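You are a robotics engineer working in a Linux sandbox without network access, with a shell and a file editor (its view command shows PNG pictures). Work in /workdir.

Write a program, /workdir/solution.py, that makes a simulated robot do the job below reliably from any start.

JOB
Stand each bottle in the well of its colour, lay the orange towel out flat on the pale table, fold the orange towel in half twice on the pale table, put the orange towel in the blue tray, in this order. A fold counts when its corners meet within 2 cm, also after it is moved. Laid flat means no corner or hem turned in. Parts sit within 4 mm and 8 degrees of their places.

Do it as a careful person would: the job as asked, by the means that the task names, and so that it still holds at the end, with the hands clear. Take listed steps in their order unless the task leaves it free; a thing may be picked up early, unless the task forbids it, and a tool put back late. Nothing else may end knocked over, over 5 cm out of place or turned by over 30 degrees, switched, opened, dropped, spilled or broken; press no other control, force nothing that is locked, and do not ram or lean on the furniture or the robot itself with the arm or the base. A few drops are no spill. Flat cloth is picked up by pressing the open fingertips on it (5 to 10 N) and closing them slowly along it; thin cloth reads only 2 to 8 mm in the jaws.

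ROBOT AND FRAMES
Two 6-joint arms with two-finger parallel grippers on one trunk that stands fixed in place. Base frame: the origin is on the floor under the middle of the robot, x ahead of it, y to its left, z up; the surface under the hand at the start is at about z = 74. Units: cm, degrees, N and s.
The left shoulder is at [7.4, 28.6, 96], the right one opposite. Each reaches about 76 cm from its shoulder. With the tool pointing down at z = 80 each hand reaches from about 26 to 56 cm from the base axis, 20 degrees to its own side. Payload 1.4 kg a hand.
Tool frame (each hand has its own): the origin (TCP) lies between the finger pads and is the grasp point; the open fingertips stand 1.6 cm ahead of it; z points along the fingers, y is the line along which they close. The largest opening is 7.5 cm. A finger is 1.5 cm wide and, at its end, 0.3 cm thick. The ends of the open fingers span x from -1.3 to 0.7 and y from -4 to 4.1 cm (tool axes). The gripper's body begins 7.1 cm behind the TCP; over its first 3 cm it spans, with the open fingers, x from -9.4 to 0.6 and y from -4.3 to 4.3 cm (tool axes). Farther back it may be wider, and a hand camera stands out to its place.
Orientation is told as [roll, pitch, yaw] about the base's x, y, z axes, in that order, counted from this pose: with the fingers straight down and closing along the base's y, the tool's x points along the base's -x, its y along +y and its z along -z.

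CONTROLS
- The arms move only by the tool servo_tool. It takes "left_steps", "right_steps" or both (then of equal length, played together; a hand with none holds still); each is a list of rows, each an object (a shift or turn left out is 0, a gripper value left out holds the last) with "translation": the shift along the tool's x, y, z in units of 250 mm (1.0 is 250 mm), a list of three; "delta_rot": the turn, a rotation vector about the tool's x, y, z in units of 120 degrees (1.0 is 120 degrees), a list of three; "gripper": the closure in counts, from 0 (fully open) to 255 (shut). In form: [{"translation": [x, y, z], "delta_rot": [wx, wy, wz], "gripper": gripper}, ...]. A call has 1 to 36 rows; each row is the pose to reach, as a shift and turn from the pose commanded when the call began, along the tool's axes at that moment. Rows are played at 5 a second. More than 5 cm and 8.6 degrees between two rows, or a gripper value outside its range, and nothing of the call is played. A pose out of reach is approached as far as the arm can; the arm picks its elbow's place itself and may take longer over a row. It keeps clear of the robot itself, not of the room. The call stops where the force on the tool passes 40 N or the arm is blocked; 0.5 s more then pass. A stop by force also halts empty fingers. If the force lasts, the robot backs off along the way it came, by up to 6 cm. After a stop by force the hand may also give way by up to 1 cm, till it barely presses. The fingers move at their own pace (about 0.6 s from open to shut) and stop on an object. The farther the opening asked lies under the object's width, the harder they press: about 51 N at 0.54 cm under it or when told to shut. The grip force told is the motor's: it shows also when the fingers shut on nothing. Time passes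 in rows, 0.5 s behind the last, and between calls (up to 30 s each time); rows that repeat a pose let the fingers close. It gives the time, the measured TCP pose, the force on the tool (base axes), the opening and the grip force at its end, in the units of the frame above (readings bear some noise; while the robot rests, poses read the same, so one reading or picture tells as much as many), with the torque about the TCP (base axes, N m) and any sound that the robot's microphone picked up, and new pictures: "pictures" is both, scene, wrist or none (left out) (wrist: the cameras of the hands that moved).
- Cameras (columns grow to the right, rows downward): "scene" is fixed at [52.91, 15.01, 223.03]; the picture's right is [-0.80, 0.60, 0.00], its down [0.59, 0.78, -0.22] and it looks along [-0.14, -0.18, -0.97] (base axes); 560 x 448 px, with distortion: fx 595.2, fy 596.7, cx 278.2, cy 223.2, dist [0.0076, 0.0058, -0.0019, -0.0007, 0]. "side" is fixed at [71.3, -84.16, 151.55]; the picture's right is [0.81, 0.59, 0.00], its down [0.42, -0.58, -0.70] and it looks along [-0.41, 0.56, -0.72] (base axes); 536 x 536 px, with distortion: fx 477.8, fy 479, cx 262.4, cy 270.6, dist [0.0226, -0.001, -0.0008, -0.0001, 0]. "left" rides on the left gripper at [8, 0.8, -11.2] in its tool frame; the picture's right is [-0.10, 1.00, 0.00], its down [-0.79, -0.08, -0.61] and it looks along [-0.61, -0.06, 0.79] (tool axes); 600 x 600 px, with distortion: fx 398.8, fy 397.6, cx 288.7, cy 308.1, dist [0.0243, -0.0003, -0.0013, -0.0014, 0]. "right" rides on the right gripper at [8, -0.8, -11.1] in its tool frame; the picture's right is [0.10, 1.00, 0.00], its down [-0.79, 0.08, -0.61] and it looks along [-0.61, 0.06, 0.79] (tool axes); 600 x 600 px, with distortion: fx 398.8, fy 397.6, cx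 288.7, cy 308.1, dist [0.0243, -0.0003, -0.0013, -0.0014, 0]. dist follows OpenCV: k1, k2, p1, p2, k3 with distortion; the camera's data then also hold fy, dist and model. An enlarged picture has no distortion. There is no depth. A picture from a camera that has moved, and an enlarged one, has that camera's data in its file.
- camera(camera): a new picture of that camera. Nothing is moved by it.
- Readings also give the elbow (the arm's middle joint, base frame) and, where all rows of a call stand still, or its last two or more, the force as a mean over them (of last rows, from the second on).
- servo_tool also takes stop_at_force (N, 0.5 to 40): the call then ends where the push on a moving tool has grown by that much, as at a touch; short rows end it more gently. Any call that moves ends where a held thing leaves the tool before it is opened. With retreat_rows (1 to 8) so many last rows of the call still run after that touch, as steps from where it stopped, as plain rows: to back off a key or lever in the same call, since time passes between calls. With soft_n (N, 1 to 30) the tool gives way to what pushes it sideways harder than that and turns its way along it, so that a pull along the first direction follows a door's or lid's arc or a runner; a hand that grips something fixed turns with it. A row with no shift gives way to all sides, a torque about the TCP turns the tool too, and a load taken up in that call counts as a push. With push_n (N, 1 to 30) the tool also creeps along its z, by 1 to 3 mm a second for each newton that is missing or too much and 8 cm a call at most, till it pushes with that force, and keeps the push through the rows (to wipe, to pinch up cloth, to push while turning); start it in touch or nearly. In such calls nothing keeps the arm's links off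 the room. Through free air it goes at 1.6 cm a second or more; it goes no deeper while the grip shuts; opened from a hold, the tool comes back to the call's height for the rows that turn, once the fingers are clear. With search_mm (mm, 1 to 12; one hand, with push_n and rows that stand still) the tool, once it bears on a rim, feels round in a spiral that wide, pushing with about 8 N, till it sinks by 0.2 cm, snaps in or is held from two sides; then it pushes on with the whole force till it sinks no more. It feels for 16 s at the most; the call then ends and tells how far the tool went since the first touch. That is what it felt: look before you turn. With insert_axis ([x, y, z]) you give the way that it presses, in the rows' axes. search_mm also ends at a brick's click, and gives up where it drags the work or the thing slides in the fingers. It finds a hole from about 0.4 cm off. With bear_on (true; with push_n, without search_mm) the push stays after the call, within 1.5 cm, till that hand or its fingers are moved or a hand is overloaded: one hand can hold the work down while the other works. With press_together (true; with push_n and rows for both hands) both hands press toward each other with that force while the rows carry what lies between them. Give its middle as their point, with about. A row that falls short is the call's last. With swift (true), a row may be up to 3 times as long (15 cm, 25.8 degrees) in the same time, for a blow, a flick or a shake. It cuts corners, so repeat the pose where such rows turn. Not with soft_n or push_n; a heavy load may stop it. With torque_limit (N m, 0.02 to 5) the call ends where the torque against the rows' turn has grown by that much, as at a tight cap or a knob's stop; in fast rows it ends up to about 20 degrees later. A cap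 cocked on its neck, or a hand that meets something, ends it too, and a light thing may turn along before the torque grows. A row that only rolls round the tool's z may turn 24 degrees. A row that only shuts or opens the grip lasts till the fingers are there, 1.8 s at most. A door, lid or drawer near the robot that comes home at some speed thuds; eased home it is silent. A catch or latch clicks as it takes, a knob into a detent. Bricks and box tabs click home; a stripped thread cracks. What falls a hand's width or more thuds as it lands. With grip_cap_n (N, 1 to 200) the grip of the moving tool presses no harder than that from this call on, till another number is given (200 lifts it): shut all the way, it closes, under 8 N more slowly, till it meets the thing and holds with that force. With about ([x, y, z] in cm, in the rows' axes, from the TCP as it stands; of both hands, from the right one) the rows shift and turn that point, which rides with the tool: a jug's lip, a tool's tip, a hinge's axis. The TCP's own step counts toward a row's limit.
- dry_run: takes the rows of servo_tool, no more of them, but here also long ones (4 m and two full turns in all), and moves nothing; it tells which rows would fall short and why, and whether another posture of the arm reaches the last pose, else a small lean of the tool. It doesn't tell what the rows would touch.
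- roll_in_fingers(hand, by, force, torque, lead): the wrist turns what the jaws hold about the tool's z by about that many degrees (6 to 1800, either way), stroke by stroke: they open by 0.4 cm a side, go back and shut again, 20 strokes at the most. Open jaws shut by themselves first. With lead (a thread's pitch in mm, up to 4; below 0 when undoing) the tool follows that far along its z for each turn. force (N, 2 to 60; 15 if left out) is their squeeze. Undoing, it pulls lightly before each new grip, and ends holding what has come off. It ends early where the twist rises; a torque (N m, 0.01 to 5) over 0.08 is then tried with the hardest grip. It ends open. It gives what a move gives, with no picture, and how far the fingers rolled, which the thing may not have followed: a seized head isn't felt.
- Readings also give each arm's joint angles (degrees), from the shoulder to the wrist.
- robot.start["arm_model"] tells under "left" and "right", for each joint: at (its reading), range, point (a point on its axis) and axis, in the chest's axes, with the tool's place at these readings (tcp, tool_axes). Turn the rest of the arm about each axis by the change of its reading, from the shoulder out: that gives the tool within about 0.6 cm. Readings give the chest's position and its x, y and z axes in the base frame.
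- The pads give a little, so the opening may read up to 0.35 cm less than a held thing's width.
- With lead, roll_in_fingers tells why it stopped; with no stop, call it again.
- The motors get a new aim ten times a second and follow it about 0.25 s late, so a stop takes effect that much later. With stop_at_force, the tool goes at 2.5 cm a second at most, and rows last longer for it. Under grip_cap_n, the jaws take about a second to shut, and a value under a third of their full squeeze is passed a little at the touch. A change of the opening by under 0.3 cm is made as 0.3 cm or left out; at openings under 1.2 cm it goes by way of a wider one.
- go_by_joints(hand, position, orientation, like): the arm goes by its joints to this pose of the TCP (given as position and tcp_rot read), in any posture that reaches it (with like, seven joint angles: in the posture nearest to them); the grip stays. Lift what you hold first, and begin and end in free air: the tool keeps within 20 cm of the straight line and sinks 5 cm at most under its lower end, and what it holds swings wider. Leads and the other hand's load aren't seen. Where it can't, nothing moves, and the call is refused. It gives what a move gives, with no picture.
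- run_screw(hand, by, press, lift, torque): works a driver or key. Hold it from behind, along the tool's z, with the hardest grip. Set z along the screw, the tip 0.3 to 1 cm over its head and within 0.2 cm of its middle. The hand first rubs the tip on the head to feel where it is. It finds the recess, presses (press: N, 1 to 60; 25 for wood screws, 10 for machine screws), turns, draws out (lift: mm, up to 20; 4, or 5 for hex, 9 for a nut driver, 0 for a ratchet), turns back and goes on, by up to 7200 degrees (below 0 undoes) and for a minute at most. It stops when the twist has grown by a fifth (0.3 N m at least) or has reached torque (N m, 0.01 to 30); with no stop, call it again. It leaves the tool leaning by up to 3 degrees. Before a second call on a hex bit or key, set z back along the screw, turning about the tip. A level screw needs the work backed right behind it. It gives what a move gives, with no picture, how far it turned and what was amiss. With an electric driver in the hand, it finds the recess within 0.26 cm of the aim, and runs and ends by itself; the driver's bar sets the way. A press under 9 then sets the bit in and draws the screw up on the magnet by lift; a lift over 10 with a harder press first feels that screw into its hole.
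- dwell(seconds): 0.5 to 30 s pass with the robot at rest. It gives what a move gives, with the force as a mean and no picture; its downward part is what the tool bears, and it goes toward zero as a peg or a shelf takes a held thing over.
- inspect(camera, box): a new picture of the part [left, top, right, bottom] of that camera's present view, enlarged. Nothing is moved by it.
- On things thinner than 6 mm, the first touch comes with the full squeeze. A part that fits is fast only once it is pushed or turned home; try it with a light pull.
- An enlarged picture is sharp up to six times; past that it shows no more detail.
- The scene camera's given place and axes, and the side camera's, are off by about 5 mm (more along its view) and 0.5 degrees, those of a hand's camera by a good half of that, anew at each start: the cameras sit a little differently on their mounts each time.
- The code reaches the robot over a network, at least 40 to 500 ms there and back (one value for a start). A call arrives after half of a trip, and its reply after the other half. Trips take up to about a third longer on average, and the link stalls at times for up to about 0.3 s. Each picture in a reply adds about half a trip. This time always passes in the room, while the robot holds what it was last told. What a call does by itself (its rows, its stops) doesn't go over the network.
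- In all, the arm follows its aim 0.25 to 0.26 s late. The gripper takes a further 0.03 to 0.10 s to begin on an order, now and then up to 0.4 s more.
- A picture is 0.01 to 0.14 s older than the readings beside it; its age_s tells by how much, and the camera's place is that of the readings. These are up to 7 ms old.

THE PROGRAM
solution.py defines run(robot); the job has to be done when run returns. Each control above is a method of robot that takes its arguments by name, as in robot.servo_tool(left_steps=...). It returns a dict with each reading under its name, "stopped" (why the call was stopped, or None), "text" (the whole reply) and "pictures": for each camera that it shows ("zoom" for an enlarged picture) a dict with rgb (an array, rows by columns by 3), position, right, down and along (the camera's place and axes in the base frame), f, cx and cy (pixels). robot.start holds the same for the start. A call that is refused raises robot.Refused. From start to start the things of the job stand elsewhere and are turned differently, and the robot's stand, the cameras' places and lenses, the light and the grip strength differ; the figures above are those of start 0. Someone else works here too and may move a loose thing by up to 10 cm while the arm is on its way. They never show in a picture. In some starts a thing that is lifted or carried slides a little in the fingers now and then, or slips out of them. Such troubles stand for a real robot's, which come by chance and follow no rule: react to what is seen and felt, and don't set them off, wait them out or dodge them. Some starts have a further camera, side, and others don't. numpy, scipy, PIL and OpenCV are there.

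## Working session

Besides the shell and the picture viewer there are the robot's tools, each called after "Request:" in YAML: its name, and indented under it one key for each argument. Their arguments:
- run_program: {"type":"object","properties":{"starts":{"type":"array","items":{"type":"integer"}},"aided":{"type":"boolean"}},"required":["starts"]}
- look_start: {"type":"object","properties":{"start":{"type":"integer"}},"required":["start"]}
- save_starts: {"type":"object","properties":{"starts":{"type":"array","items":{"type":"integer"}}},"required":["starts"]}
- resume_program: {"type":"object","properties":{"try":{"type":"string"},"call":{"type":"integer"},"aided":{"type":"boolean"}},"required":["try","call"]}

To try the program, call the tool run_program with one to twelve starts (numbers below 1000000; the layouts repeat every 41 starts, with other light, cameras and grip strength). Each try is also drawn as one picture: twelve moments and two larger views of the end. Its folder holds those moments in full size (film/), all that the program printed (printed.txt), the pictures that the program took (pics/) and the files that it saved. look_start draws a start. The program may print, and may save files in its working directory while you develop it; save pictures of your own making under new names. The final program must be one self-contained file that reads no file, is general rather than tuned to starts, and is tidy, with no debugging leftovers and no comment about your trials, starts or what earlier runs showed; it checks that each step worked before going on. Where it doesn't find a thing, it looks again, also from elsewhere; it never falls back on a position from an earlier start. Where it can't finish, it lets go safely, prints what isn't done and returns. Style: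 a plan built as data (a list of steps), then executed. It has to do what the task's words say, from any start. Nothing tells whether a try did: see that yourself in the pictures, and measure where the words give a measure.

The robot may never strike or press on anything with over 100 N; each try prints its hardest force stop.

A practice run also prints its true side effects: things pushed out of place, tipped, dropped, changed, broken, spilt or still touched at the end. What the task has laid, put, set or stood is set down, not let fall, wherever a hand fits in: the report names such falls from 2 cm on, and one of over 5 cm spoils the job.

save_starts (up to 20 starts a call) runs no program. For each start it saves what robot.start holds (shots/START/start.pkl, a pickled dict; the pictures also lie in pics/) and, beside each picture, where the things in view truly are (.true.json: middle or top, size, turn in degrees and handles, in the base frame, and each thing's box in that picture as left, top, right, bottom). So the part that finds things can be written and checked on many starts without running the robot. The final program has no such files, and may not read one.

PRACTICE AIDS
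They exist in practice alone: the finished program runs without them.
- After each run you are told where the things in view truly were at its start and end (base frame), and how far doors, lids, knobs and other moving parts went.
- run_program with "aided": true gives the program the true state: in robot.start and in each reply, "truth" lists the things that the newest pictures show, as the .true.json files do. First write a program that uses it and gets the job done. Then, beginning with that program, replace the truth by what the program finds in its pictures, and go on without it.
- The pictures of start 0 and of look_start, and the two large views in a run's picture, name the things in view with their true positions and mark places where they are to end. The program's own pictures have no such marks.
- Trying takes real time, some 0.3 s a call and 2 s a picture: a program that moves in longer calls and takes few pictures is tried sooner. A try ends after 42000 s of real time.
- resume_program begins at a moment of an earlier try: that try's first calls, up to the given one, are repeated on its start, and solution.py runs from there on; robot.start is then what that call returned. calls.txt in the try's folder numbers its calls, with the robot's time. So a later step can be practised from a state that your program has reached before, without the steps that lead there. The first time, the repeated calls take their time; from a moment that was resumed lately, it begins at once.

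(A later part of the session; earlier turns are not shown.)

```bash
cd /workdir && cat dev/c2.py; cat dev/v.py; cat dev/t1.py; cat src/dbg.py; cat src/all.py; cat src/p9_job.py
```

```text
# c2.py cols size run:n[,n..] ... : montage of views, rotated upright
import sys; sys.path.insert(0,'/workdir/dev')
from v import views
from sol import *
ims=[];k=int(sys.argv[1]);w=int(sys.argv[2])
for a in sys.argv[3:]:
    run,ns=a.split(':');V={v.n:v for v in views(run)}
    for n in ns.split(','):
        v=V[int(n)];im=v.rgb
        im=cv2.resize(im,(w,w),interpolation=cv2.INTER_AREA)
        ims.append(cv2.putText(np.ascontiguousarray(im),'%s:%s %s'%(run[-2:],n,v.name),(5,20),0,0.6,(0,255,0),2))
while len(ims)%k: ims.append(0*ims[0])
cv2.imwrite('/workdir/viz/a.jpg',np.vstack([np.hstack(ims[i:i+k]) for i in range(0,len(ims),k)])[...,::-1],[1,90])
#!/usr/bin/env python3
# v.py run cols size first last [name]: views from views.pkl
import sys,glob,cv2
sys.path.insert(0,'/workdir/dev')
from common import *
def views(run):
    import sol
    out=[]
    with open(f'/workdir/runs/{run}/views.pkl','rb') as f:
        while True:
            try: d=pickle.load(f)
            except EOFError: break
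            v=sol.View(cv2.imdecode(d['jpg'],1),d['K'],sol.Pose(*d['pose']));v.balance=d['balance'];v.n=d['n'];v.name=d['name'];v.truth=d['truth'];v.tools={h:sol.Pose(*p) for h,p in d['tools'].items()};v.openings=d['openings'];out.append(v)
    return out
if __name__=='__main__':
    a=sys.argv;V=[v for v in views(a[1]) if int(a[4])<=v.n<=int(a[5]) and (len(a)<7 or v.name in a[6:])]
    montage([v.rgb for v in V],int(a[2]),'/workdir/viz/a.jpg',[v.n for v in V],int(a[3]));print(len(V))
# compact timeline
import sys,re,glob
for d in sorted(glob.glob(f'/workdir/runs/{sys.argv[1]}_start*'),key=lambda d:int(d.split('start')[1])):
    if sys.argv[2:] and d.split('start')[1] not in sys.argv[2:]: continue
    out=[];last=None
    ab={'calibrate':'cal','find the bottles':'bench','stand each':'b','find the towel':'see','make room':'ROOM','lay the towel':'FLAT','fold the towel in half again':'F2','fold the towel in half':'F1','bring the tray':'FETCH','put the towel':'PUT','put the tray':'BACK','leave the hands':'CLR'}
    for l in open(d+'/log.txt'):
        m=re.match(r'\[(\d+) (\d+)s\] (.*)',l)
        if not m: continue
        n,t,s=m.groups();o=None
        if s.startswith('STEP'):
            k=next(v for a,v in ab.items() if s[5:].startswith(a))
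            o=f'{k}@{t}[{n}]' if k not in('b','cal','bench','see') else None
            if k=='b': o='b'
        elif s.startswith('TROUBLE'): o='!'+s[8:40].strip()
        elif s.startswith('LENGTH'): o='L%.0f'%float(s.split()[1])
        elif s.startswith('span'): o='S%.0f'%float(s.split()[2])
        elif s.startswith('LAID'): o=s.split()[1][:5]
        elif s.startswith('MEASURED'): o='gap'+s.split()[-1]
        elif s.startswith('slide') and last!='slide': o='slide'
        elif s.startswith('RESURVEY'): o='RESURVEY'
        if o: 
            out.append(o);last=o
    txt=' '.join(out)
    print(d.split('/')[-1],txt[:1100],'END',t,'\n')

# ---- development only
import pickle, traceback, sys, time
np.set_printoptions(precision=2, suppress=True, linewidth=220)
_LOG = open('log.txt', 'w', buffering=1)
_S = dict(n=0, t=0, truth={}, views=0, last=None)
def _f(x): return round(float(x), 2) if isinstance(x, (float, np.floating)) else x
def dbg(*a): print('[%d %.0fs]' % (_S['n'], _S['t']), *map(_f, a), file=_LOG)
def dbg_move(rig, hand, goal, reply, options):
    arm = rig.arms[hand]
    dbg('   mv', hand[0], 'tip', arm.tip, 'err', arm.read.p - goal.p, norm(turn_vector(goal.R.T @ arm.read.R)), 'F', arm.force, 'w', arm.opening, options or '', reply['stopped'] or '',
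        [l for l in reply['text'].split('\n') if not l.startswith(('left_', 'right_', 'chest', 'time', 'left joints', 'right joints', 'stopped in'))] or '')
def dbg_view(rig, view, name):
    _S['views'] += 1
    view.id = _S['n']
    with open('views.pkl', 'ab') as f:
        pickle.dump(dict(n=_S['n'], name=name, jpg=cv2.imencode('.jpg', view.rgb, [1, 97, cv2.IMWRITE_JPEG_SAMPLING_FACTOR, cv2.IMWRITE_JPEG_SAMPLING_FACTOR_444])[1], K=view.K, pose=tuple(view.pose), balance=view.balance, truth=dict(_S['truth']),
                         tools={h: tuple(a.pose) for h, a in rig.arms.items()}, openings={h: a.opening for h, a in rig.arms.items()}), f)
def dbg_img(name, rgb): cv2.imwrite('d%03d_%s.jpg' % (_S['n'], name), np.ascontiguousarray(rgb[..., ::-1]))
def truth(name): return _S['truth'].get(name)
def _take_truth(reply):
    for t in reply.get('truth') or []: _S['truth'][t['name']] = t
_call = Rig.call
def _logged(self, control, **k):
    _S['n'] += 1
    reply = _call(self, control, **k)
    _S['t'] = reply.get('time', _S['t']); _S['last'] = reply
    _take_truth(reply)
    return reply
Rig.call = _logged
def save_cal(rig):
    pickle.dump(dict(errors={h: a.errors for h, a in rig.arms.items()}, scene=tuple(rig.scene.pose), balance=rig.balance), open('cal.pkl', 'wb'))
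def dbg_bottle(view, mask, pose, room):
    im = view.rgb.copy(); im[morph(mask, cv2.MORPH_GRADIENT, 1) & mask] = (0, 255, 255)
    cv2.polylines(im, [cv2.convexHull(np.round(view.pixel(placed(pose, BOTTLE))).astype(np.int32))], True, (255, 0, 255), 1)
    for w in WELLS: cv2.polylines(im, [np.round(np.clip(view.pixel(placed(room.holder.pose, w + circle(2.125))), -9000, 9000)).astype(np.int32)], True, (0, 0, 0), 1)
    dbg_img('b', im)

def _true_towel():
    t = truth('orange towel')
    if not t: return ''
    c = np.array(t['own_corners'])
    return ('TRUE', c.ravel(), 'top', t['top_z'], 'open', t['lies_open'], 'gaps03,12,01,23', np.array([norm((c[a] - c[b])[:2]) for a, b in ((0, 3), (1, 2), (0, 1), (2, 3))]))
def dbg_towel(room):
    s = fit_sheet(room.towel)
    dbg('TOWEL area', area_within(room.towel.points), 'at', s.pose.p[:2], bearing(s.pose.R[:, 0]), 'sides', s.sides, 'ragged', s.ragged, 'flaws', [round(c.flaw, 1).item() for c in find_corners(room.towel)])
    dbg('     ', *_true_towel())
    if room.top is not None:
        H = fit_sheet(room.towel).pose; dbg('TOP', area_within(room.top.points) / area_within(room.towel.points), *(corner_reach(room.towel.points, H, 2.6) - corner_reach(room.top.points, H)), room.layers, room.gap)
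PICS = False
def dbg_side(rig, r=24):
    if not PICS or _S.get('side') is False: return
    try:
        if 'side' not in _S: _S['side'] = rig.call('camera', camera='side')['pictures']['side']
        p = np.mean([rig.arms[h].tip for h in holding(rig) or HANDS], axis=0); p[2] = (p[2] + 74) / 2
        v = View.of(_S['side']); px = v.pixel(p + circle(r)); c = px.mean(0); s = max(np.ptp(px, axis=0).max() / 2, 45)
        c = np.clip(c, s, np.array(v.rgb.shape[1::-1]) - s)
        dbg_img('side', rig.call('inspect', camera='side', box=[int(c[0] - s), int(c[1] - s), int(c[0] + s), int(c[1] + s)])['pictures']['zoom']['rgb'])
        dbg('     ', *_true_towel())
    except Trouble: _S['side'] = False
def dbg_hold(rig, side=False):
    if not PICS: return
    for h in holding(rig): rig.hand_view(h)
    if side: dbg_side(rig, 18)
    else: dbg('     ', *_true_towel())
CAP = 900
class Capped(BaseException): pass
def dbg_cap(more=0):
    if _S['t'] > CAP + more: raise Capped
_run, _calibrate = run, calibrate
def calibrate(rig, room): _calibrate(rig, room); save_cal(rig)
def run(robot):
    _take_truth(robot.start)
    try: _run(robot)
    except Capped: print('capped')
def dbg_lowest(view, mask, ray):
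    im = view.rgb.copy(); im[morph(mask, cv2.MORPH_GRADIENT, 1) & mask] = (0, 255, 255)
    cv2.circle(im, tuple(int(v) for v in view.pixel(view.pose.p + 20 * ray)), 9, (255, 0, 255), 2)
    dbg_img('low', im[::-1, ::-1])
CAP=1300
# ---------------------------------------------------------------- the job

# act makes one attempt and looks at its outcome, and done judges that outcome. After a mishap,
# recover puts down what the hands hold and looks afresh. needs is the step whose outcome this one
# builds on, and after are steps that go before it but that it can do without.
Step = namedtuple("Step", "name act done recover attempts needs after", defaults=[None, ()])


def recover_bottles(rig, room):
    if not holds_bottle(rig, room):
        room.held = None
        rig.set_jaws(HANDS, 3.9, grip_cap_n=200)
    survey_bench(rig, room)
    if room.held:
        park_bottle(rig, room)


def recover_towel(rig, room):
    """Lay down whatever cloth the hands still hold, and look at it afresh."""
    tips = {hand: rig.arms[hand].tip for hand in holding(rig)}
    top = max((tip[2] for tip in tips.values()), default=TABLE_Z)
    tips = {hand: tip for hand, tip in tips.items() if tip[2] > top - 12}
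    with contextlib.suppress(Trouble):
        for hand in set(HANDS) - set(tips):
            rig.set_jaws([hand], 5.0, rest=2)
            raise_hands(rig, room.obstacles(), [hand])
            if top > TABLE_Z + 24:
                make_way(rig, hand, room.obstacles())
        if tips:
            way = placed(plan_lane(room.obstacles())[1], [30, 0, 0]) - np.mean(list(tips.values()), 0)
            way *= top > TABLE_Z + 24
            carry(rig, [({hand: Pose(at_height(tip + along * way, tip[2] + down * (TABLE_Z + 3.5 - tip[2])),
                                     rig.arms[hand].aim.R) for hand, tip in tips.items()}, 40)
                        for along, down in ((0.7, 0.3), (1, 1))], room.obstacles(but=["tray"]), speed=12)
    rig.set_jaws(HANDS, 5.0)
    survey_towel(rig, room)


def empty_hands(rig, room):
    (recover_bottles if room.held else recover_towel)(rig, room)


def hands_are_clear(rig, room):
    return not room.held and all(arm.opening > 3 and arm.tip[2] > TRAVEL_Z - 3 for arm in rig.arms.values())


def build_plan(rig):
    """The steps of the job, in their order."""
    ready = Step("calibrate the arms and the cameras", calibrate, lambda room: room.calibrated,
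                 lambda rig, room: raise_hands(rig, []), 3)
    bench = Step("find the bottles' holder", survey_bench, lambda room: room.holder,
                 recover_bottles, 3, ready)
    bottles = Step("stand each bottle in its well", seat_next_bottle, all_seated,
                   recover_bottles, 30, bench)
    found = Step("find the towel and the tray", survey_towel, lambda room: room.towel and room.tray,
                 recover_towel, 3, bench)
    roomy = Step("make room for the towel", make_room, has_room, recover_towel, 8)
    flat = Step("lay the towel out flat", flatten_towel, lies_flat, recover_towel, 30,
                found, [bottles, roomy])
    halved = Step("fold the towel in half", partial(fold_towel, FIRST_FOLD), is_halved,
                  recover_towel, 16, flat, [bottles])
    quartered = Step("fold the towel in half again", partial(fold_towel, SECOND_FOLD), is_quartered,
                     recover_towel, 12, halved)
    fetched = Step("bring the tray up to the towel", fetch_tray, partial(tray_is_near, rig),
                   recover_towel, 16, quartered)
    stowed = Step("put the towel in the tray", put_in_tray, is_stowed, recover_towel, 12,
                  fetched, [bottles])
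    tidy = Step("put the tray back", lambda rig, room: move_tray(rig, room, room.tray_home),
                lambda room: not room.tray_home or tray_is_at(room, room.tray_home, 2.5), recover_towel, 6)
    clear = Step("leave the hands empty and clear", empty_hands, partial(hands_are_clear, rig), empty_hands, 2)
    kept = Step("leave the towel in the tray with its corners within 2 cm", None,
                lambda room: is_stowed(room) and room.gap <= FOLD_TOLERANCE, None, 0)
    return [ready, bench, bottles, found, flat, halved, quartered, stowed, tidy, clear, kept]


def attempt(rig, room, name, action):
    """Run an action; gives what went wrong, if anything did."""
    try:
        action(rig, room)
    except Exception as trouble:
        print(f"{name}: {trouble}")
        dbg("TROUBLE", trouble, "" if isinstance(trouble, Trouble) else traceback.format_exc())  #dbg
        return str(trouble)
    return None


def carry_out(rig, room, step):
    """Attempt a step until it is done, making good the steps that go before it if need be."""
    while not step.done(room):
        if room.tries[step.name] >= step.attempts or step.needs and not carry_out(rig, room, step.needs):
            return False
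        for earlier in step.after:
            carry_out(rig, room, earlier)
        room.tries[step.name] += 1
        dbg("STEP", step.name, room.tries[step.name]); dbg_cap(60 if "flat" in step.name else 200)  #dbg
        mishap, declined, rig.declined = attempt(rig, room, step.name, step.act), rig.declined, 0
        for _ in range(3):
            if not mishap or not attempt(rig, room, step.name, step.recover):
                break
        rig.declined = declined + 1 if mishap == OUT_OF_REACH else 0
    return True


def run(robot):
    rig, room, undone = Rig(robot), Room(), []
    for step in build_plan(rig):
        if step.needs in undone or not carry_out(rig, room, step):
            undone.append(step)
    print("Not done: " + "; ".join(step.name for step in undone) if undone else "The job is done.")
```

```bash
cd /workdir && sed -n 330,743p src/p8_towel.py
```

```text
                break
        if PICS: rig.hand_view(hand); dbg("caught", hand_span(rig), rig.arms[hand].opening, *_true_towel())  #dbg
        if hand in holding(rig):
            return
        rig.go(hand, start, opening=FULL_OPENING)
    raise Trouble(f"the {hand} hand missed the hanging towel's end")


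def tip_over(rig, room, lane, yaws, high):
    """Turn the towel that hangs from the high hand end over end, with the other hand at its foot."""
    length = 0.92 * hand_span(rig)
    span = max(0.54 * length, 19)
    top, drop = HANG_HEIGHT - 5, np.sqrt(max(length ** 2 - span ** 2, 0))
    first, last = (station(yaws, shifted(lane, HANDS[hand] * (6 - span / 2) * lane.R[:, 1]), 15,
                           paired(hand, top, top - drop), span, paired(hand, -140, -60), 60,
                           paired(hand, 70, 30)) for hand in (high, opposite(high)))
    level = station(yaws, lane, 13, top - drop / 2, max(length, span), -90, 60, 30)
    if PICS: carry(rig, [first, level], room.obstacles(), speed=18); dbg_side(rig, 32)  #dbg
    if PICS: return carry(rig, [last], room.obstacles(), speed=18)  #dbg
    carry(rig, [first, level, last], room.obstacles(), speed=18)


# Speed, rest and places (ahead, height) that lay a hanging towel away from the robot. Its free end
# has to touch down slowly and at a flat angle, or the hem gets tucked under.
LAYING_AWAY = [(12, 4, [(1.5, 45.5)]), (6, 0, [(3, 44.5), (18, 37.5)]), (15, 0, [(26, 28), (33, 17), (37, 5)])]


def take_next_tip(rig, room, lane, hands, spot):
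    """Let the first of these hands go, and pinch up the tip of the towel that lies near a spot."""
    let_go(rig, {hands[0]: lane.R[:, 0]}, room.obstacles())
    clear_view(rig, spot + circle(12), room.obstacles(), hands)
    room.towel = room.top = find_towel(rig.look_around(spot, 26), partial(behind_arms, rig))
    dbg_side(rig)  #dbg
    tips = [tip for tip in tips_near(room.towel, spot, 2.5) if norm(tip - spot) < 15]
    return take_tip(rig, room, lane, hands, tips[:2])


def trail_corner(rig, room, lane, hand):
    """Trail a caught corner out and pinch it from the table, so that the towel hangs open from it."""
    hang(rig, room, lane, hand, CAUGHT)
    carry(rig, [station({hand: CAUGHT}, lane, ahead, height, 12, -150, 60, lean) for ahead, height, lean
                in ((9, 42, 45), (8, 19, 40), (19, 12, 35), (30, 3, 25))], room.obstacles(), speed=17)
    spot = at_height(rig.arms[hand].tip, TABLE_Z) + 2 * lane.R[:, 0]
    return take_next_tip(rig, room, lane, [hand, opposite(hand)], spot)


def exchange_corner(rig, room, lane, yaws, hand):
    """Lay a hand's end of the diagonal away, and take the corner beside the other end; gives its yaw."""
    pair = partial(paired, hand)
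    for speed, rest, places in LAYING_AWAY:
        carry(rig, [station(yaws, lane, pair(ahead, 9), pair(height + 1, 9), 24, pair(-130, -50), 60, pair(45, 0))
                    for ahead, height in places], room.obstacles(), speed=speed, rest=rest)
    return take_next_tip(rig, room, lane, [hand], placed(lane, [8, 12 * HANDS[hand], 0]))[1]


def stretch(rig, room, lane, yaws):
    """Lift the towel and draw it taut between the hands; gives the span for that."""
    over, slack = partial(station, yaws, lane, 12), max(0.85 * hand_span(rig), 17)
    carry(rig, [over(24, slack, -SPLAY, 60), over(42, slack, -10, 60)], room.obstacles())
    carry(rig, [over(42, 52, -35, 60)], room.obstacles(), stop_at_force=7)
    dbg("span", slack, hand_span(rig) - 0.7)  #dbg
    dbg_side(rig, 32)  #dbg
    return hand_span(rig) - 0.7


def take_short_edge(rig, room, lane):
    """Go from corner to corner of the crumpled towel, up to a short edge; gives the yaws and span.

    The hand that came second leads the next time, since its side of the towel hangs out best.
    """
    spot = placed(lane, [5, 12 * HANDS[room.lead], 0])
    tips, folded = tips_near(room.towel, spot, 9) + list(room.towel.points[::30]), room.layers > 1
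    if folded:
        tips = tips_near(room.top, placed(fit_sheet(room.towel).pose, [11, 14, 0]), 9) + list(room.top.points[::30])
    high, yaw = take_tip(rig, room, lane, [room.lead, opposite(room.lead)], tips)
    for _ in range(5):
        low = room.lead = opposite(high)
        dbg_cap()  #dbg
        yaws = {high: yaw, low: CAUGHT}
        hang(rig, room, lane, high, yaw)
        catch_lowest(rig, room, low)
        length = hand_span(rig)
        dbg("LENGTH", length)  #dbg
        tip_over(rig, room, lane, yaws, high)
        if length < ROUGH_DIAGONAL:
            room.layers = 2 if folded and length < HALF_DIAGONAL else 1
            high, yaw = trail_corner(rig, room, lane, low)
            continue
        yaws[low] = exchange_corner(rig, room, lane, yaws, low)
        span = stretch(rig, room, lane, yaws)
        if 20.5 < span < 31.5:
            return yaws, span
        if length < TRUE_DIAGONAL:
            high, yaw = low, yaws[low]
    raise Trouble("no short edge of the towel came to hand")


def shake_out(rig, room, lane, yaws, span):
    """Lay the hanging towel away from the robot, so that its free end lies open."""
    for speed, rest, places in LAYING_AWAY:
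        carry(rig, [station(yaws, lane, *place, span, 0, 60) for place in places], room.obstacles(),
              speed=speed, rest=rest)
    let_go(rig, dict.fromkeys(yaws, -lane.R[:, 0]), room.obstacles())


def hand_span(rig):
    return norm(rig.arms["left"].tip - rig.arms["right"].tip)


def lift_edge(rig, room, lane, corners):
    """Lift the towel by the corners of its near edge; gives the hands' yaws, and their span when taut."""
    line, pinches, then = edge_between(*corners), {}, {}
    for (hand, side), corner in zip(HANDS.items(), corners):
        anchor = corner + line.R @ [3.5, -2.7 * side, LAYER]
        pinches[hand] = Pinch(anchor, bearing(line.R[:, 0]) - side * SPLAY, 5.8, 1.5)
        end = Pose(placed(lane, local(line, anchor) + 3 * UP), lane.R)
        then[hand] = joined(end, inverted(Pose(anchor, line.R)))
    poses, _ = take_corners(rig, room, corners, pinches, then, 6)
    yaws = {hand: yaw_to_cloth(pinches[hand], poses[hand]) for hand in HANDS}
    span = TOWEL_WIDTH + 0.8 - norm(corners[0] - corners[1]) + hand_span(rig)
    carry(rig, [station(yaws, line, 4, 9, span, -SPLAY, 30), station(yaws, line, 8, 28, span, -SPLAY / 2, 45)],
          room.obstacles(), speed=16)
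    return yaws, span


def draw_out(rig, room, lane, yaws, span):
    """Set the hanging towel's free end down far away, and draw the rest back to the robot."""
    over, obstacles = partial(station, yaws, lane), room.obstacles()
    reach = next(ahead for ahead in np.arange(52, 0, -0.5) if all(
        norm((placed(lane, [ahead, side * span / 2, 0]) - shoulder(hand))[:2]) < HIGH_REACH
        for hand, side in HANDS.items()))
    carry(rig, [over(26, 47, span, 0, 60), over(reach, 45.5, span, 0, 60)], obstacles, speed=16, rest=4)
    carry(rig, [over(reach - back, height, span, 0, 60) for back, height in ((0, 43.3), (3, 41.3), (7, 38.5))],
          obstacles, speed=6)
    carry(rig, [over(reach - 19, 27, span, -10, 45), over(max(reach - 30, 14), 16, span, -20, 30),
                over(9.3, 7, span, -SPLAY, 20), over(3.4, 1.6, span, -SPLAY, 15)],
          obstacles + [PLATE_BERTH._replace(rounding=3.8)], speed=11)
    dbg_hold(rig)  #dbg
    let_go(rig, {hand: -lane.R @ heading(-side * SPLAY) for hand, side in HANDS.items()},
           obstacles, (0.7, 1.8))


def flatten_towel(rig, room):
    """Hanging free opens one end of the towel, so it is laid out one way and then the other."""
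    lane, edge = plan_lane(room.obstacles())[1], room.layers == 1 and open_edge(room.towel)
    room.tries["edge"] += 1
    if edge and room.tries["edge"] == 2:
        slide_towel(rig, room, edge_between(*edge), 6, [(5, 11), (5, 9)])
        return
    if edge and room.tries["edge"] < 5:
        yaws, span = lift_edge(rig, room, lane, edge)
        lay_out = draw_out if room.laid is shake_out else shake_out
    else:
        yaws, span = take_short_edge(rig, room, lane)
        lay_out = shake_out
    room.laid, room.tries["edge"] = lay_out, 0
    lay_out(rig, room, lane, yaws, span)
    dbg("LAID", lay_out.__name__)  #dbg
    survey_towel(rig, room)


def lies_flat(room):
    sharp = [corner for corner in find_corners(room.towel) if corner.flaw < 8]
    return (len(sharp) == 4 and has_size(room, WHOLE_WIDTH, WHOLE_LENGTH, 1.5)
            and area_within(room.top.points) > 0.98 * area_within(room.towel.points))


# ---------------------------------------------------------------- folding and putting away

# Both folds go across the towel's length. A fold across the first one would leave the inner layers
# too long by the way round its crease, and so push their corners apart.
WHOLE_WIDTH, WHOLE_LENGTH = (27.8, 31.6), (43.5, 46.2)
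HALF_LENGTH, QUARTER_LENGTH = (20.0, 23.8), (8.8, 13.4)
# Carrying bows the folded towel, and rounds off its ends.
STRIP_WIDTH, STRIP_RAGGEDNESS = (25.8, 31.6), 3.2
FOLD_TOLERANCE = 2.0

# A fold lifts so many layers, with pinches (depth, opening, tilt) that are set in from the sides.
# The hands rise to the places (ahead, height) of lift, then follow arc to where the far edge is,
# and end short of it and to its left. They draw the edge between them taut by so much.
# A pinch that is thicker than the layers has rolled them up, and they unroll by a multiple of that:
# forward or back, as the hand leans.
Fold = namedtuple("Fold", "layers pinch inset lift arc short aside taut unroll")
FIRST_FOLD = Fold(1, (4.2, 6.2, 3.0), 2.7, [(0, 9), (-3.5, 21.5)],
                  [(-18, 16), (-9, 13.5), (-3, 6.5)], (0.85, 0.5), 0.3, 0.5, (0, 0))
SECOND_FOLD = Fold(2, (4.4, 6.7, 8.0), 2.7, [(1.5, 5), (4, 7)],
                   [(-6.5, 8), (-3.5, 6.5), (-1.5, 4.3)], (0.25, 0.35), 0.15, 0.3, (-1, 2.5))
END_PINCH = (5.6, 7.4, 15)
SHARES = np.linspace(0, 1, 7)


def plan_slide(rig, obstacles, frames, twist, spots):
    """The cost and the hands' ways for sliding the towel through frames by two spots on it."""
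    yaw, lean, later = combinations(range(-180, 180, 15), *[range(-36, 37, 12)] * 2)[..., None]
    R = attitude(yaw + SHARES * twist, lean + SHARES * (later - lean))
    ways = {hand: tip_pose(frames.p + frames.R @ spot, R) for hand, spot in zip(HANDS, spots)}
    return best_pair(ways, {
        hand: (np.hypot(lean, later)[:, 0] / 30) ** 2
        + awkwardness(rig, hand, way, obstacles, 6.0).max(1)
        + awkwardness(rig, hand, aloft(chosen(way, np.s_[:, 0])), obstacles, 6.0)
        for hand, way in ways.items()})


def slide_towel(rig, room, now, place, holds):
    """Press open fingers on the towel at one of these holds (ahead, aside), and slide it into the lane.

    If need be, it is turned only a part of the way.
    """
    obstacles, plans, height = room.obstacles(), [], max(room.layers, 2) * LAYER
    lane = plan_lane(obstacles)[1]
    path = np.outer(np.minimum(2 * SHARES, 1), placed(lane, [place, 0, 0]) - now.p)
    for part, (ahead, aside) in itertools.product((1, 0.5), holds):
        twist = part * wrapped(bearing(lane.R[:, 0]) - bearing(now.R[:, 0]))
        frames = Pose(now.p + path, turn("z", SHARES * twist) @ now.R)
        plans.append(plan_slide(rig, obstacles, frames, twist, [[ahead, aside, height], [ahead, -aside, height]]))
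        dbg("slide", ahead, aside, twist, plans[-1][0], {h: (yaw_of(w.R)[[0, -1]], w.R[[0, -1], 2, 0]) for h, w in plans[-1][1].items()})  #dbg
        if plans[-1][0] < 4:
            break
    cost, ways = min(plans, key=itemgetter(0))
    if np.isinf(cost):
        raise Trouble("the towel cannot be slid from where it lies")
    hover(rig, {hand: chosen(way, 0) for hand, way in ways.items()}, obstacles, 6.0)
    rig.travel({hand: [chosen(way, 0)] for hand, way in ways.items()}, speed=8, loaded=True)
    rig.travel({hand: [chosen(way, k) for k in (0, 0, 0, *range(len(way.p)))]
                for hand, way in ways.items()}, speed=5, push_n=2)
    rig.move({hand: [shifted(arm.aim, 2.5 * UP)] for hand, arm in rig.arms.items()})
    survey_towel(rig, room)


def edge_pinches(fold, corners):
    """The pinches at the towel's near corners, and the motion that takes each to the fold's end."""
    near, (depth, opening, tilt), pinches, then = edge_between(*corners[:2]), fold.pinch, {}, {}
    for (hand, side), corner in zip(HANDS.items(), corners):
        anchor = corner + near.R @ [depth, -side * fold.inset, fold.layers * LAYER]
        pinches[hand] = Pinch(anchor, bearing(near.R[:, 0]), opening, tilt)
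        end = Pose(anchor + near.R @ [8 + 13 / fold.layers, 0, 2], near.R @ turn("y", -10 - 10 * side))
        then[hand] = joined(end, inverted(Pose(anchor, near.R)))
    return pinches, then


def taut_line(rig, poses, pinned, taut):
    """The line between two pinches, and a maker of stations at places (ahead, rise) over any line.

    The hands turn about the line between them only, or the cloth would go slack and ruck up.
    """
    held = edge_between(*(arm.tip for arm in rig.arms.values()))
    span = norm((pinned["left"] - pinned["right"])[:2]) + taut
    return held, lambda line, places: [
        ({hand: Pose(placed(line, [ahead, side * span / 2, rise]), line.R @ held.R.T @ poses[hand].R)
          for hand, side in HANDS.items()}, 5) for ahead, rise in places]


def fold_over(rig, room, fold):
    """Lay the towel's near edge on its far one."""
    sheet, obstacles, height = fit_sheet(room.towel), room.obstacles(), fold.layers * LAYER
    near, (pinches, then) = edge_between(*sheet.corners[:2]), edge_pinches(fold, sheet.corners)
    poses, pinned = take_corners(rig, room, sheet.corners, pinches, then, 1.5)
    dbg("layers", [a.opening for a in rig.arms.values()], [(pinned[h] - c) @ near.R for h, c in zip(HANDS, sheet.corners)])  #dbg
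    shorts = fold.short + fold.unroll * np.clip([arm.opening - LAYER for arm in rig.arms.values()], -0.2, 0.35)
    held, arc = taut_line(rig, poses, pinned, fold.taut)
    carry(rig, arc(held, fold.lift), obstacles, 0.03, speed=12)
    view = rig.look(placed(near, rectangle(30, 38) + [26 / fold.layers, 0, 0]))
    far = find_far_edge(find_towel(view, partial(behind_arms, rig), height), near, sheet.sides[2] + 0.3)
    dbg("far edge", far.p, local(edge_between(*sheet.corners[[3, 2]]), far.p), bearing(far.R[:, 0]) - bearing(sheet.corners[3] - sheet.corners[2]) + 90)  #dbg
    dbg_side(rig, 18)  #dbg
    end = edge_between(*(
        placed(far, (pinned[hand] - corner) @ near.R * [-1, 1, 0] + [-short, side * sheet.sides[0] / 2 + fold.aside, 0])
        for (hand, side), corner, short in zip(HANDS.items(), sheet.corners, shorts)))
    carry(rig, arc(end, fold.arc), obstacles, 0.03, speed=10)
    carry(rig, arc(end, [(0, 0.8 + 2 * height)]), obstacles, 0.03, speed=5)
    dbg_hold(rig, True)  #dbg
    room.layers = 2 * fold.layers
    room.under = placed(far, np.outer([1, -1], [0, sheet.sides[2] / 2 + 0.15, 0]))
    let_go(rig, dict.fromkeys(HANDS, far.R[:, 0]), obstacles, (2.2, 3.3))
    survey_towel(rig, room)


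def measure_fold(room):
    """Tell from a fresh fold's top layer, and from the far corners that it covered, how well they meet."""
    pose = fit_sheet(room.towel).pose
    top, widest = corner_reach(room.top.points, pose), corner_reach(room.towel.points, pose, 2.6)
    under, room.under = np.minimum(corner_reach(room.under, pose), widest), None
    covered = room.stack[:room.layers // 2]
    room.stack = np.r_[covered - covered.max(0), [(top - under)[:2] - [-0.2, 0.15]]]
    room.gap = norm(room.stack[:, None] - room.stack).max()
    dbg("MEASURED", room.layers // 2, *(room.stack[1:] - room.stack[0]).reshape(-1, 2), room.gap)  #dbg


def corners_meet(room):
    """Whether the last fold measured well, and no layer has slid out since.

    Each time that the towel had to be unfolded again, a little more is let pass.
    """
    pose, limit = fit_sheet(room.towel).pose, FOLD_TOLERANCE + 0.1 * (room.tries["unfolding"] - 2)
    bared = norm(corner_reach(room.towel.points, pose, 2.6) - corner_reach(room.top.points, pose))
    return room.gap < limit and bared.max() < limit + 0.4


def lies_in_reach(rig, room, fold):
    """Whether the towel lies well for a fold; with each attempt, less is asked."""
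    pinches, then = edge_pinches(fold, fit_sheet(room.towel).corners)
    room.tries[fold.layers] += 1
    dbg("in reach", fold.layers, plan_pinches(rig, pinches, room.obstacles(), 1.5, then, play=5)[0])  #dbg
    return plan_pinches(rig, pinches, room.obstacles(), 1.5, then, play=5)[0] < 12 * room.tries[fold.layers]


def fold_towel(fold, rig, room):
    """Fold the towel, or first slide it to where the hands have the room for that."""
    if lies_in_reach(rig, room, fold):
        fold_over(rig, room, fold)
    else:
        slide_towel(rig, room, fit_sheet(room.towel).pose, 23, [(ahead / fold.layers, 10) for ahead in (10, 7, 4)])


def has_size(room, across, ahead, ragged=2.4):
    """Whether the towel is a neat rectangle whose sides are within these bounds."""
    sheet = fit_sheet(room.towel)
    least, most = np.transpose(2 * [across, ahead])
    return sheet.ragged < ragged and np.all((least < sheet.sides) & (sheet.sides < most))


def is_halved(room):
    return has_size(room, WHOLE_WIDTH, HALF_LENGTH) and corners_meet(room)


def is_quartered(room):
    """Whether the towel is folded twice, and does not lie over the tray's rim."""
    return (any(has_size(room, *sides, STRIP_RAGGEDNESS)
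                for sides in itertools.permutations([STRIP_WIDTH, QUARTER_LENGTH]))
            and corners_meet(room) and not 0.1 < room.in_tray() < 0.97)


def is_stowed(room):
    return room.in_tray() > 0.5 and is_quartered(room)


def before_towel(room, nearer, aside):
    """The tray's frame if it stands alongside the folded towel, between that and the robot."""
    near = edge_between(*fit_sheet(room.towel).corners[:2])
    return frame(placed(near, [-nearer, aside, 0]), bearing(near.R[:, 0]) - 90)


def over_tray(tray):
    """The line in the tray on which the towel is laid: toward the far wall, well off the robot's plate."""
    return Pose(placed(tray, [0, 2.8, 0]), tray.R @ turn("z", 90))


def end_pinches(room, tray):
    """The folded towel's ends, the pinches there, and the motion that takes each into the tray."""
    sheet, (depth, *jaws) = fit_sheet(room.towel), END_PINCH
    ends = [edge_between(*sheet.corners[pair]) for pair in ([3, 0], [1, 2])]
    pinches = {hand: Pinch(placed(end, [depth, 0, 3.3 * LAYER]), bearing(end.R[:, 0]), *jaws)
               for hand, end in zip(HANDS, ends)}
    then = joined(shifted(over_tray(tray), 4 * UP), inverted(sheet.pose))
    return ends, pinches, dict.fromkeys(HANDS, then)


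def cost_of_putting(rig, room, tray, margin):
    """How awkward it is to take the folded towel's ends if the tray stands there, give or take a margin."""
    _, pinches, then = end_pinches(room, tray)
    obstacles = room.obstacles(but=["tray"]) + [slab(tray, TRAY_SIZE + [2 * margin, 2 * margin, 0], 0.5, 0.8)]
    return plan_pinches(rig, pinches, obstacles, 2, then, play=6.6)[0]


def tray_is_near(rig, room):
    return (is_quartered(room) and tray_is_at(room, before_towel(room, 16, -2), 9)
            and cost_of_putting(rig, room, room.tray, 0) < 14 * (1 + room.tries["ends"]))


def fetch_tray(rig, room):
    """Bring the tray to where both hands reach it, or first slide the towel to where that can be done."""
    goals = [before_towel(room, *place) for place in ((15, -2), (17.5, -2), (15.5, -6))]
    costs = [plan_tray_way(room, goal)[0] + cost_of_putting(rig, room, goal, 0.8) for goal in goals]
    room.tries["ends"] += 1
    dbg("fetch", np.array(costs))  #dbg
    if min(costs) < 14 * room.tries["ends"]:
        move_tray(rig, room, goals[np.argmin(costs)])
    elif not has_room(room):
        make_room(rig, room)
    else:
        slide_towel(rig, room, fit_sheet(room.towel).pose, 25 + 2 * (room.tries["ends"] % 3), [(0, 11), (-2, 9)])


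def left_lying(view, end, side):
    """Whether a layer still lies on the table under a lifted end of the folded towel."""
    probes = placed(end, at_height(combinations(np.linspace(1.2, 2.4, 7), side * np.linspace(0.3, 3.3, 16)).T, 0.5))
    dbg("left lying", side, np.mean(sample(coloured(view, "orange", 1.1), view.pixel(probes))))  #dbg
    return np.mean(sample(coloured(view, "orange", 1.1), view.pixel(probes))) > 0.3


def put_in_tray(rig, room):
    """Carry the folded towel by all the layers of both ends; those of a loose end would slide apart."""
    (ends, pinches, then), misses = end_pinches(room, room.tray), room.misses
    poses, pinned = take_corners(rig, room, [end.p for end in ends], pinches, then, 2)
    dbg("layers", [a.opening for a in rig.arms.values()], [a.tip - pinned[h] for h, a in rig.arms.items()])  #dbg
    held, arc = taut_line(rig, poses, pinned, 0.6)
    obstacles = room.obstacles(but=["tray"]) + tray_walls(room.tray)
    line, missed = over_tray(room.tray), False
    if misses < 3:
        missed = any(left_lying(rig.hand_view(hand), end, side) for (hand, side), end in zip(HANDS.items(), ends))
    if missed:
        line, room.misses = held, misses + 1
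        print("A layer of the towel was left lying; putting the others back.")
    else:
        carry(rig, arc(held, [(-1, 9), (-5, 10)]) + arc(line, [(2.5, 10)]), obstacles, 0.3, speed=9)
        dbg_hold(rig, True)  #dbg
        carry(rig, arc(line, [(1.2, 6)]), obstacles, 0.3, speed=6)
    carry(rig, arc(line, [(0.3, 3.2), (0, 2.6)]), obstacles, 0.3, speed=6)
    dbg_side(rig, 18)  #dbg
    let_go(rig, {hand: side * line.R[:, 1] for hand, side in HANDS.items()}, obstacles)
    survey_towel(rig, room)
    dbg("IN TRAY", room.in_tray(), local(room.tray, room.towel.points).min(0), local(room.tray, room.towel.points).max(0))  #dbg
```

```bash
cd /workdir && ls runs/085_start67/*low* runs/085_start66/*low* runs/085_start55/*low*; grep -n "lowest\|TRUE" runs/085_start67/log.txt | sed -n 1,60p | cut -c1-220
```

```text
runs/085_start55/d132_low.jpg
runs/085_start55/d134_low.jpg
runs/085_start55/d172_low.jpg
runs/085_start55/d174_low.jpg
runs/085_start55/d267_low.jpg
runs/085_start55/d269_low.jpg
runs/085_start55/d271_low.jpg
runs/085_start55/d273_low.jpg
runs/085_start55/d280_low.jpg
runs/085_start55/d282_low.jpg
runs/085_start55/d284_low.jpg
runs/085_start55/d286_low.jpg
runs/085_start55/d288_low.jpg
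runs/085_start55/d290_low.jpg
runs/085_start55/d307_low.jpg
runs/085_start55/d309_low.jpg
runs/085_start55/d334_low.jpg
runs/085_start55/d336_low.jpg
runs/085_start55/d491_low.jpg
runs/085_start55/d493_low.jpg
runs/085_start55/d495_low.jpg
runs/085_start55/d497_low.jpg
runs/085_start55/d532_low.jpg
runs/085_start55/d534_low.jpg
runs/085_start55/d536_low.jpg
runs/085_start55/d557_low.jpg
runs/085_start55/d559_low.jpg
runs/085_start66/d172_low.jpg
runs/085_start66/d174_low.jpg
runs/085_start66/d176_low.jpg
runs/085_start66/d178_low.jpg
runs/085_start66/d180_low.jpg
runs/085_start66/d182_low.jpg
runs/085_start66/d198_low.jpg
runs/085_start66/d200_low.jpg
runs/085_start66/d225_low.jpg
runs/085_start66/d227_low.jpg
runs/085_start67/d201_low.jpg
runs/085_start67/d203_low.jpg
runs/085_start67/d205_low.jpg
runs/085_start67/d207_low.jpg
runs/085_start67/d209_low.jpg
runs/085_start67/d211_low.jpg
runs/085_start67/d227_low.jpg
runs/085_start67/d229_low.jpg
runs/085_start67/d231_low.jpg
runs/085_start67/d254_low.jpg
runs/085_start67/d256_low.jpg
239:[179 263s]       TRUE [ 45.1 -30.3  74.3  40.6 -19.2  74.3  34.9 -14.8  74.3  25.7 -39.2  74.7] top 81.6 open 0.28 gaps03,12,01,23 [21.34  7.2  11.98 26.08]
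257:[191 281s]       TRUE [ 45.1 -30.3  74.3  40.6 -19.2  74.3  33.2 -14.8  74.3  24.2 -40.2  74.7] top 81.6 open 0.3 gaps03,12,01,23 [23.13  8.61 11.98 26.95]
276:[203 316s] lowest [ -3.61  -0.61 -42.51] 0.0 [ 0.1  -0.99  0.07]
277:[203 316s]       TRUE [ 43.3  -7.9 117.9  36.1  -4.2 142.1  41.8   2.3 108.2  34.   -9.4  98.3] top 142.1 open 0.13 gaps03,12,01,23 [ 9.42  8.65  8.1  14.06]
280:[205 319s] lowest [ -4.01  -0.44 -40.05] 2.5 [ 0.92 -0.36  0.17]
281:[205 319s]       TRUE [ 43.4  -7.7 117.9  36.1  -4.2 142.1  40.7   2.6 108.1  34.1  -9.8  98.3] top 142.1 open 0.13 gaps03,12,01,23 [ 9.53  8.21  8.1  14.05]
284:[207 323s] lowest [ -4.19   0.04 -39.94] 2.37 [ 0.16 -0.99 -0.07]
285:[207 323s]       TRUE [ 43.3  -7.7 117.9  36.1  -4.2 142.1  41.6   2.6 108.2  34.3  -9.5  98.3] top 142.1 open 0.13 gaps03,12,01,23 [ 9.18  8.75  8.01 14.13]
288:[209 326s] lowest [ -3.94   0.2  -40.18] 2.08 [ 0.93 -0.37  0.08]
289:[209 326s]       TRUE [ 43.5  -7.6 117.9  36.1  -4.2 142.1  41.7   2.7 108.3  35.3 -10.   98.4] top 142.1 open 0.13 gaps03,12,01,23 [ 8.54  8.89  8.14 14.22]
292:[211 330s] lowest [ -3.87   0.19 -40.24] 2.15 [ 0.16 -0.98 -0.07]
293:[211 330s]       TRUE [ 43.3  -7.7 117.9  36.1  -4.2 142.1  41.3   2.6 108.2  34.5  -9.5  98.3] top 142.1 open 0.13 gaps03,12,01,23 [ 8.98  8.56  8.01 13.88]
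306:[219 350s]       TRUE [ 52.2 -14.1  74.3  58.7 -16.   74.4  53.9  -5.3  74.3  44.1 -13.8  74.3] top 81.2 open 0.23 gaps03,12,01,23 [ 8.11 11.73  6.77 12.97]
321:[227 374s] lowest [  3.76  -1.91 -43.43] 0.02 [0.44 0.87 0.21]
322:[227 374s]       TRUE [ 41.8  -7.2  97.2  34.1  -7.6  97.   43.2  -5.5 134.6  38.1 -11.8 135.3] top 142.8 open 0.1 gaps03,12,01,23 [5.9  9.34 7.71 8.11]
325:[229 378s] lowest [  6.6    4.78 -43.15] 1.36 [ 0.85  0.53 -0.02]
326:[229 378s]       TRUE [ 41.8  -7.   97.2  33.8  -7.5  97.1  43.2  -5.4 134.6  38.1 -11.8 135.3] top 142.8 open 0.1 gaps03,12,01,23 [6.06 9.63 8.02 8.18]
329:[231 384s] lowest [ -2.02   0.12 -43.9 ] 0.29 [ 0.91 -0.42 -0.01]
330:[231 384s]       TRUE [ 41.8  -7.   97.2  33.8  -7.6  97.   43.2  -5.4 134.6  38.1 -11.8 135.3] top 142.8 open 0.1 gaps03,12,01,23 [6.06 9.65 8.02 8.18]
367:[254 447s] lowest [ -0.18  -0.06 -52.45] 0.0 [ 0.31 -0.94 -0.11]
368:[254 447s]       TRUE [ 36.5  -6.4 141.   39.2 -14.9 116.1  36.9  -7.3  87.9  32.2  -5.6  98.5] top 141.2 open 0.1 gaps03,12,01,23 [4.37 7.94 8.92 5.  ]
371:[256 450s] lowest [ -0.37   0.49 -52.43] 0.05 [-0.38 -0.93 -0.04]
372:[256 450s]       TRUE [ 36.5  -6.4 141.   38.2 -14.4 116.1  36.9  -7.   87.9  32.   -5.1  98.6] top 141.2 open 0.11 gaps03,12,01,23 [4.68 7.51 8.18 5.26]
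437:[285 529s]       TRUE [ 63.1 -27.8  75.   63.2   1.2  76.   29.4   2.4  74.3  28.8 -27.2  74.3] top 76.0 open 0.77 gaps03,12,01,23 [34.31 33.82 29.   29.61]
486:[303 575s]       TRUE [ 68.3 -30.2  74.3  69.   -0.9  75.1  24.    1.1  74.3  22.9 -27.8  74.3] top 75.1 open 1.0 gaps03,12,01,23 [45.46 45.04 29.31 28.92]
531:[321 610s]       TRUE [ 54.2 -30.2  74.3  54.2  -1.1  75.2  55.3  -1.9  75.3  53.7 -31.   75.5] top 76.1 open 0.52 gaps03,12,01,23 [ 0.94  1.36 29.1  29.14]
576:[339 645s]       TRUE [ 53.5 -30.1  74.3  54.   -1.   75.1  54.8  -1.7  75.1  53.  -31.   75.5] top 77.4 open 0.29 gaps03,12,01,23 [ 1.03  1.06 29.1  29.36]
598:[351 666s]       TRUE [ 53.5 -30.1  74.3  54.   -1.   75.1  54.8  -1.7  75.1  53.  -31.   75.5] top 77.4 open 0.29 gaps03,12,01,23 [ 1.03  1.06 29.1  29.36]
643:[370 700s]       TRUE [ 33.4 -35.   74.7  32.6  -6.7  74.9  35.1  -7.5  74.7  34.  -36.4  75.3] top 78.0 open 0.28 gaps03,12,01,23 [ 1.52  2.62 28.31 28.92]
662:[382 719s]       TRUE [ 48.5 -43.4  74.7  21.4 -34.7  74.8  23.1 -32.6  74.8  50.  -43.4  75.3] top 77.8 open 0.28 gaps03,12,01,23 [ 1.5   2.7  28.46 28.99]
```

```bash
cd /workdir && python3 - <<'E'
import cv2,numpy as np
fs=['085_start67/d205','085_start67/d207','085_start66/d176','085_start66/d178','085_start55/d284','085_start55/d286']
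ims=[cv2.putText(cv2.resize(cv2.imread(f'runs/{f}_low.jpg'),(420,420)),f[9:],(5,20),0,0.6,(0,255,0),2) for f in fs]
cv2.imwrite('viz/a.jpg',np.vstack([np.hstack(ims[0::2]),np.hstack(ims[1::2])]))
E
```

```text
(no output)
```

View /workdir/viz/a.jpg

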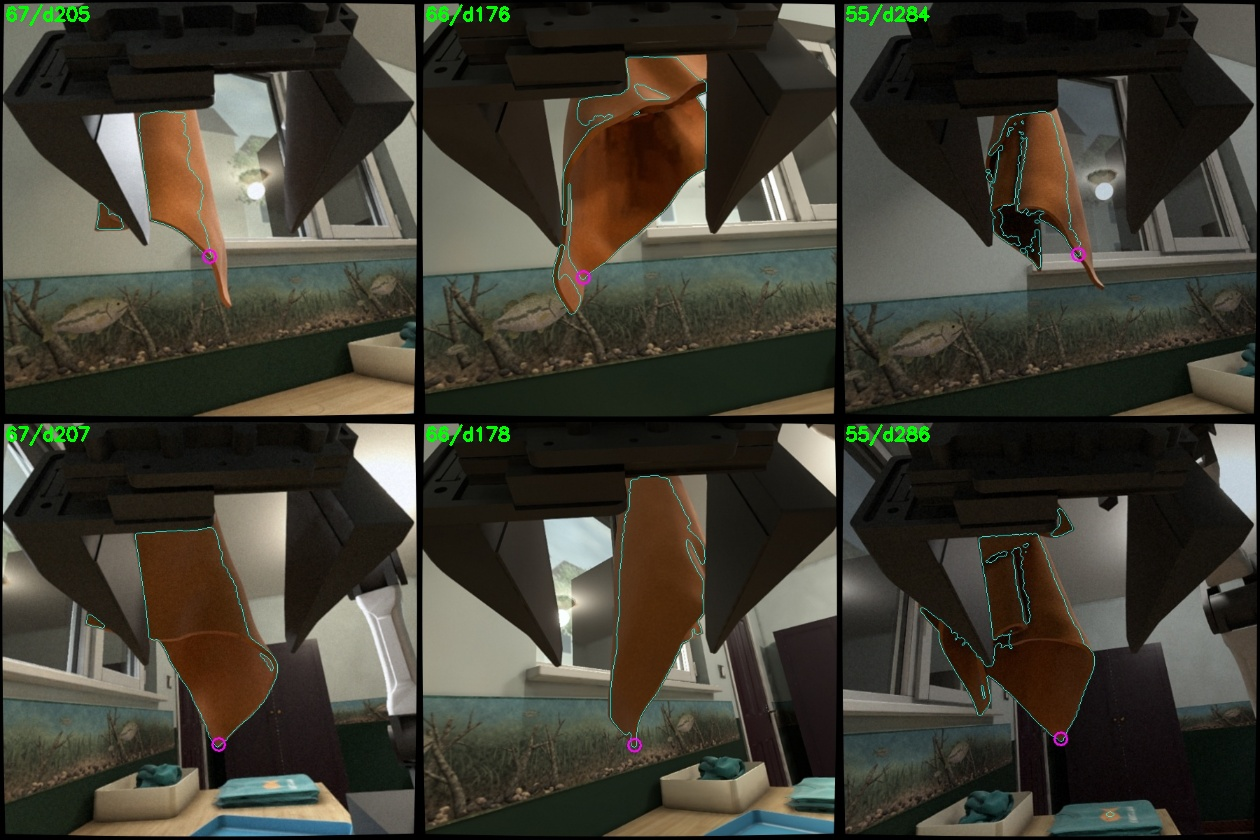

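```bash
cd /workdir && sed -n 1,110p src/p4_see.py
```

```text
# ---------------------------------------------------------------- seeing rigid things

COLOURS = ("red", "purple", "yellow", "blue", "green")
# Hue, its tolerance and the least saturation, on logarithmic colour ratios.
HUES = {"red": (8, 20, 0.55), "purple": (-55, 25, 0.33), "yellow": (85, 13, 0.6),
        "blue": (-138, 26, 0.25), "green": (135, 22, 0.55), "orange": (49, 19, 0.52),
        "pale blue": (-157, 14, 0.22)}
TABLE = Grid((12, -85), (88, 64), 0.25)
BENCH = Grid((13, -12), (64, 64), 0.125)
DIRECTIONS = circle(1, count=36)[:, :2].T

BOTTLE_RADIUS, BOTTLE_HEIGHT = 1.45, 8.0
BOTTLE = np.vstack([circle(1.3), circle(1.42, 0.15), circle(1.42, 5.8), circle(0.83, 7.95)])
HOLDER_SIZE, BOARD_SIZE, TRAY_SIZE = np.array([[24.4, 5.6, 2.8], [26, 19, 0.9], [33, 24, 3.5]])
BOARD_Z = TABLE_Z + BOARD_SIZE[2]
WELLS = np.outer(np.arange(-2, 3), [4.8, 0, 0])
RING_RADIUS, WELL_DEPTH = 1.91, 2.3
TRAY = np.vstack([corner + circle(2.2, z) for corner in rectangle(*TRAY_SIZE[:2] - 4.4)
                  for z in (2.0, TRAY_SIZE[2])])

# The pose of the holder's top face, and the place on it of each colour's well.
Holder = namedtuple("Holder", "pose wells")


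def tint(view):
    return -np.diff(np.log(blurred(view.rgb, 0.7) * view.balance + 8), axis=-1) - [0.04, 0.08]


def coloured(view, colour, strength=1.0):
    hue, tolerance, least = HUES[colour]
    # Where strong light overexposes the towel, it pales and turns yellowish.
    tints, glare = tint(view), np.clip((view.rgb[..., 0] - 225.0) / 15, 0, 1) * (colour == "orange")
    return ((abs(wrapped(bearing(tints) - hue - 5 * glare)) < tolerance + 5 * glare)
            & (norm(tints) > strength * least - 0.18 * glare))


def mask_from_above(view, mask, grid, z=TABLE_Z):
    return view.from_above(mask.astype(np.float32), grid, z) > 0.5


def broad_patches(view, colour):
    """Where a scene view shows more of a colour than a bottle has, with a margin."""
    broad = morph(mask_from_above(view, coloured(view, colour), TABLE), cv2.MORPH_ERODE, 9)
    return sample(morph(broad, cv2.MORPH_DILATE, 18), TABLE.pixel(view.table_points())) > 0.5


def wooden(view):
    tints = tint(view)
    return ((abs(bearing(tints) - 65) < 25) & (abs(norm(tints) - 0.33) < 0.2)
            & (view.rgb[..., 1] * view.balance[1] > 55) & ~coloured(view, "orange"))


def behind_plate(view):
    """Where a view shows the plate that bears the arms, with a margin."""
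    pixels, plate = np.indices(view.rgb.shape[1::-1]).T, OWN_BODY[0]
    return np.any([view.point(pixels, plate.pose.p[2] + side * plate.half[2])[..., 0] < plate.half[0] + 1.5
                   for side in (1, -1)], axis=0)


def moved(pose, change):
    """A pose that is shifted along the base's axes and turned about its own."""
    return Pose(pose.p + change[:3], pose.R @ turn_by(change[3:]))


def fit_outline(view, mask, shape, guess, spread, hidden=None):
    """The misfit and the pose at which a convex shape has the outline of the mask.

    spread tells how far each of the pose's six values may be from the guess.
    """
    outline = cv2.convexHull(np.argwhere(mask)[:, ::-1])[:, 0]
    seen = outline @ DIRECTIONS
    unseen = view.rgb.max(-1) == 0 if hidden is None else hidden | (view.rgb.max(-1) == 0)
    unseen[[0, -1]] = unseen[:, [0, -1]] = True
    cut_off = sample(morph(unseen, cv2.MORPH_DILATE, 3), outline[seen.argmax(0)]) > 0
    scale = norm(guess.p - view.pose.p) / view.K[0, 0]

    def misses(values):
        points = placed(moved(guess, values * spread), shape)
        over = (view.pixel(points) @ DIRECTIONS).max(0) - seen.max(0) - 0.3
        return np.where(cut_off, np.minimum(over, 0), over)

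    values = least_squares(lambda v: np.r_[misses(v) / 1.5, v], np.zeros(6), loss="soft_l1",
                           max_nfev=25).x
    return scale * np.sqrt(np.mean(misses(values) ** 2)), moved(guess, values * spread)


def ring_masks(view, grid, z):
    """For each colour, its thin traces on a grid."""
    masks = [mask_from_above(view, coloured(view, colour), grid, z) for colour in COLOURS]
    radius = round(0.45 / grid.step)
    return [mask & ~morph(morph(mask, cv2.MORPH_ERODE, radius), cv2.MORPH_DILATE, radius + 2)
            for mask in masks]


def find_holder(view):
    top = BOARD_Z + HOLDER_SIZE[2]
    off_ring = abs(norm(Grid.around([0, 0], 2.7, BENCH.step).points(0)) - RING_RADIUS)
    kernel = (off_ring < 0.25) / np.sum(off_ring < 0.25)
    rings = np.stack([cv2.filter2D(mask.astype(np.float32), -1, kernel)
                      for mask in ring_masks(view, BENCH, top)], -1)
    best = rings.max(-1)
    middles = BENCH.point(np.c_[np.unravel_index(np.argsort(-best, None)[:400], best.shape)], top)
    rows = middles[:, None, None] + WELLS @ turn_by(-np.arange(180)[:, None] * UP)
    # A well may be hidden, but it is not where the table shows.
    best -= 0.3 * (cv2.filter2D(view.from_above(wooden(view).astype(np.float32), BENCH, top), -1, kernel) > 0.7)
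    scores = sample(best, BENCH.pixel(rows).reshape(len(middles), -1, 2)).reshape(-1, 5).sum(-1)
    dbg("holder score", scores.max())  #dbg
    if scores.max() < 1.0:
        raise Trouble("the bottle holder is not in sight")
    row = rows.reshape(-1, 5, 3)[scores.argmax()]
```

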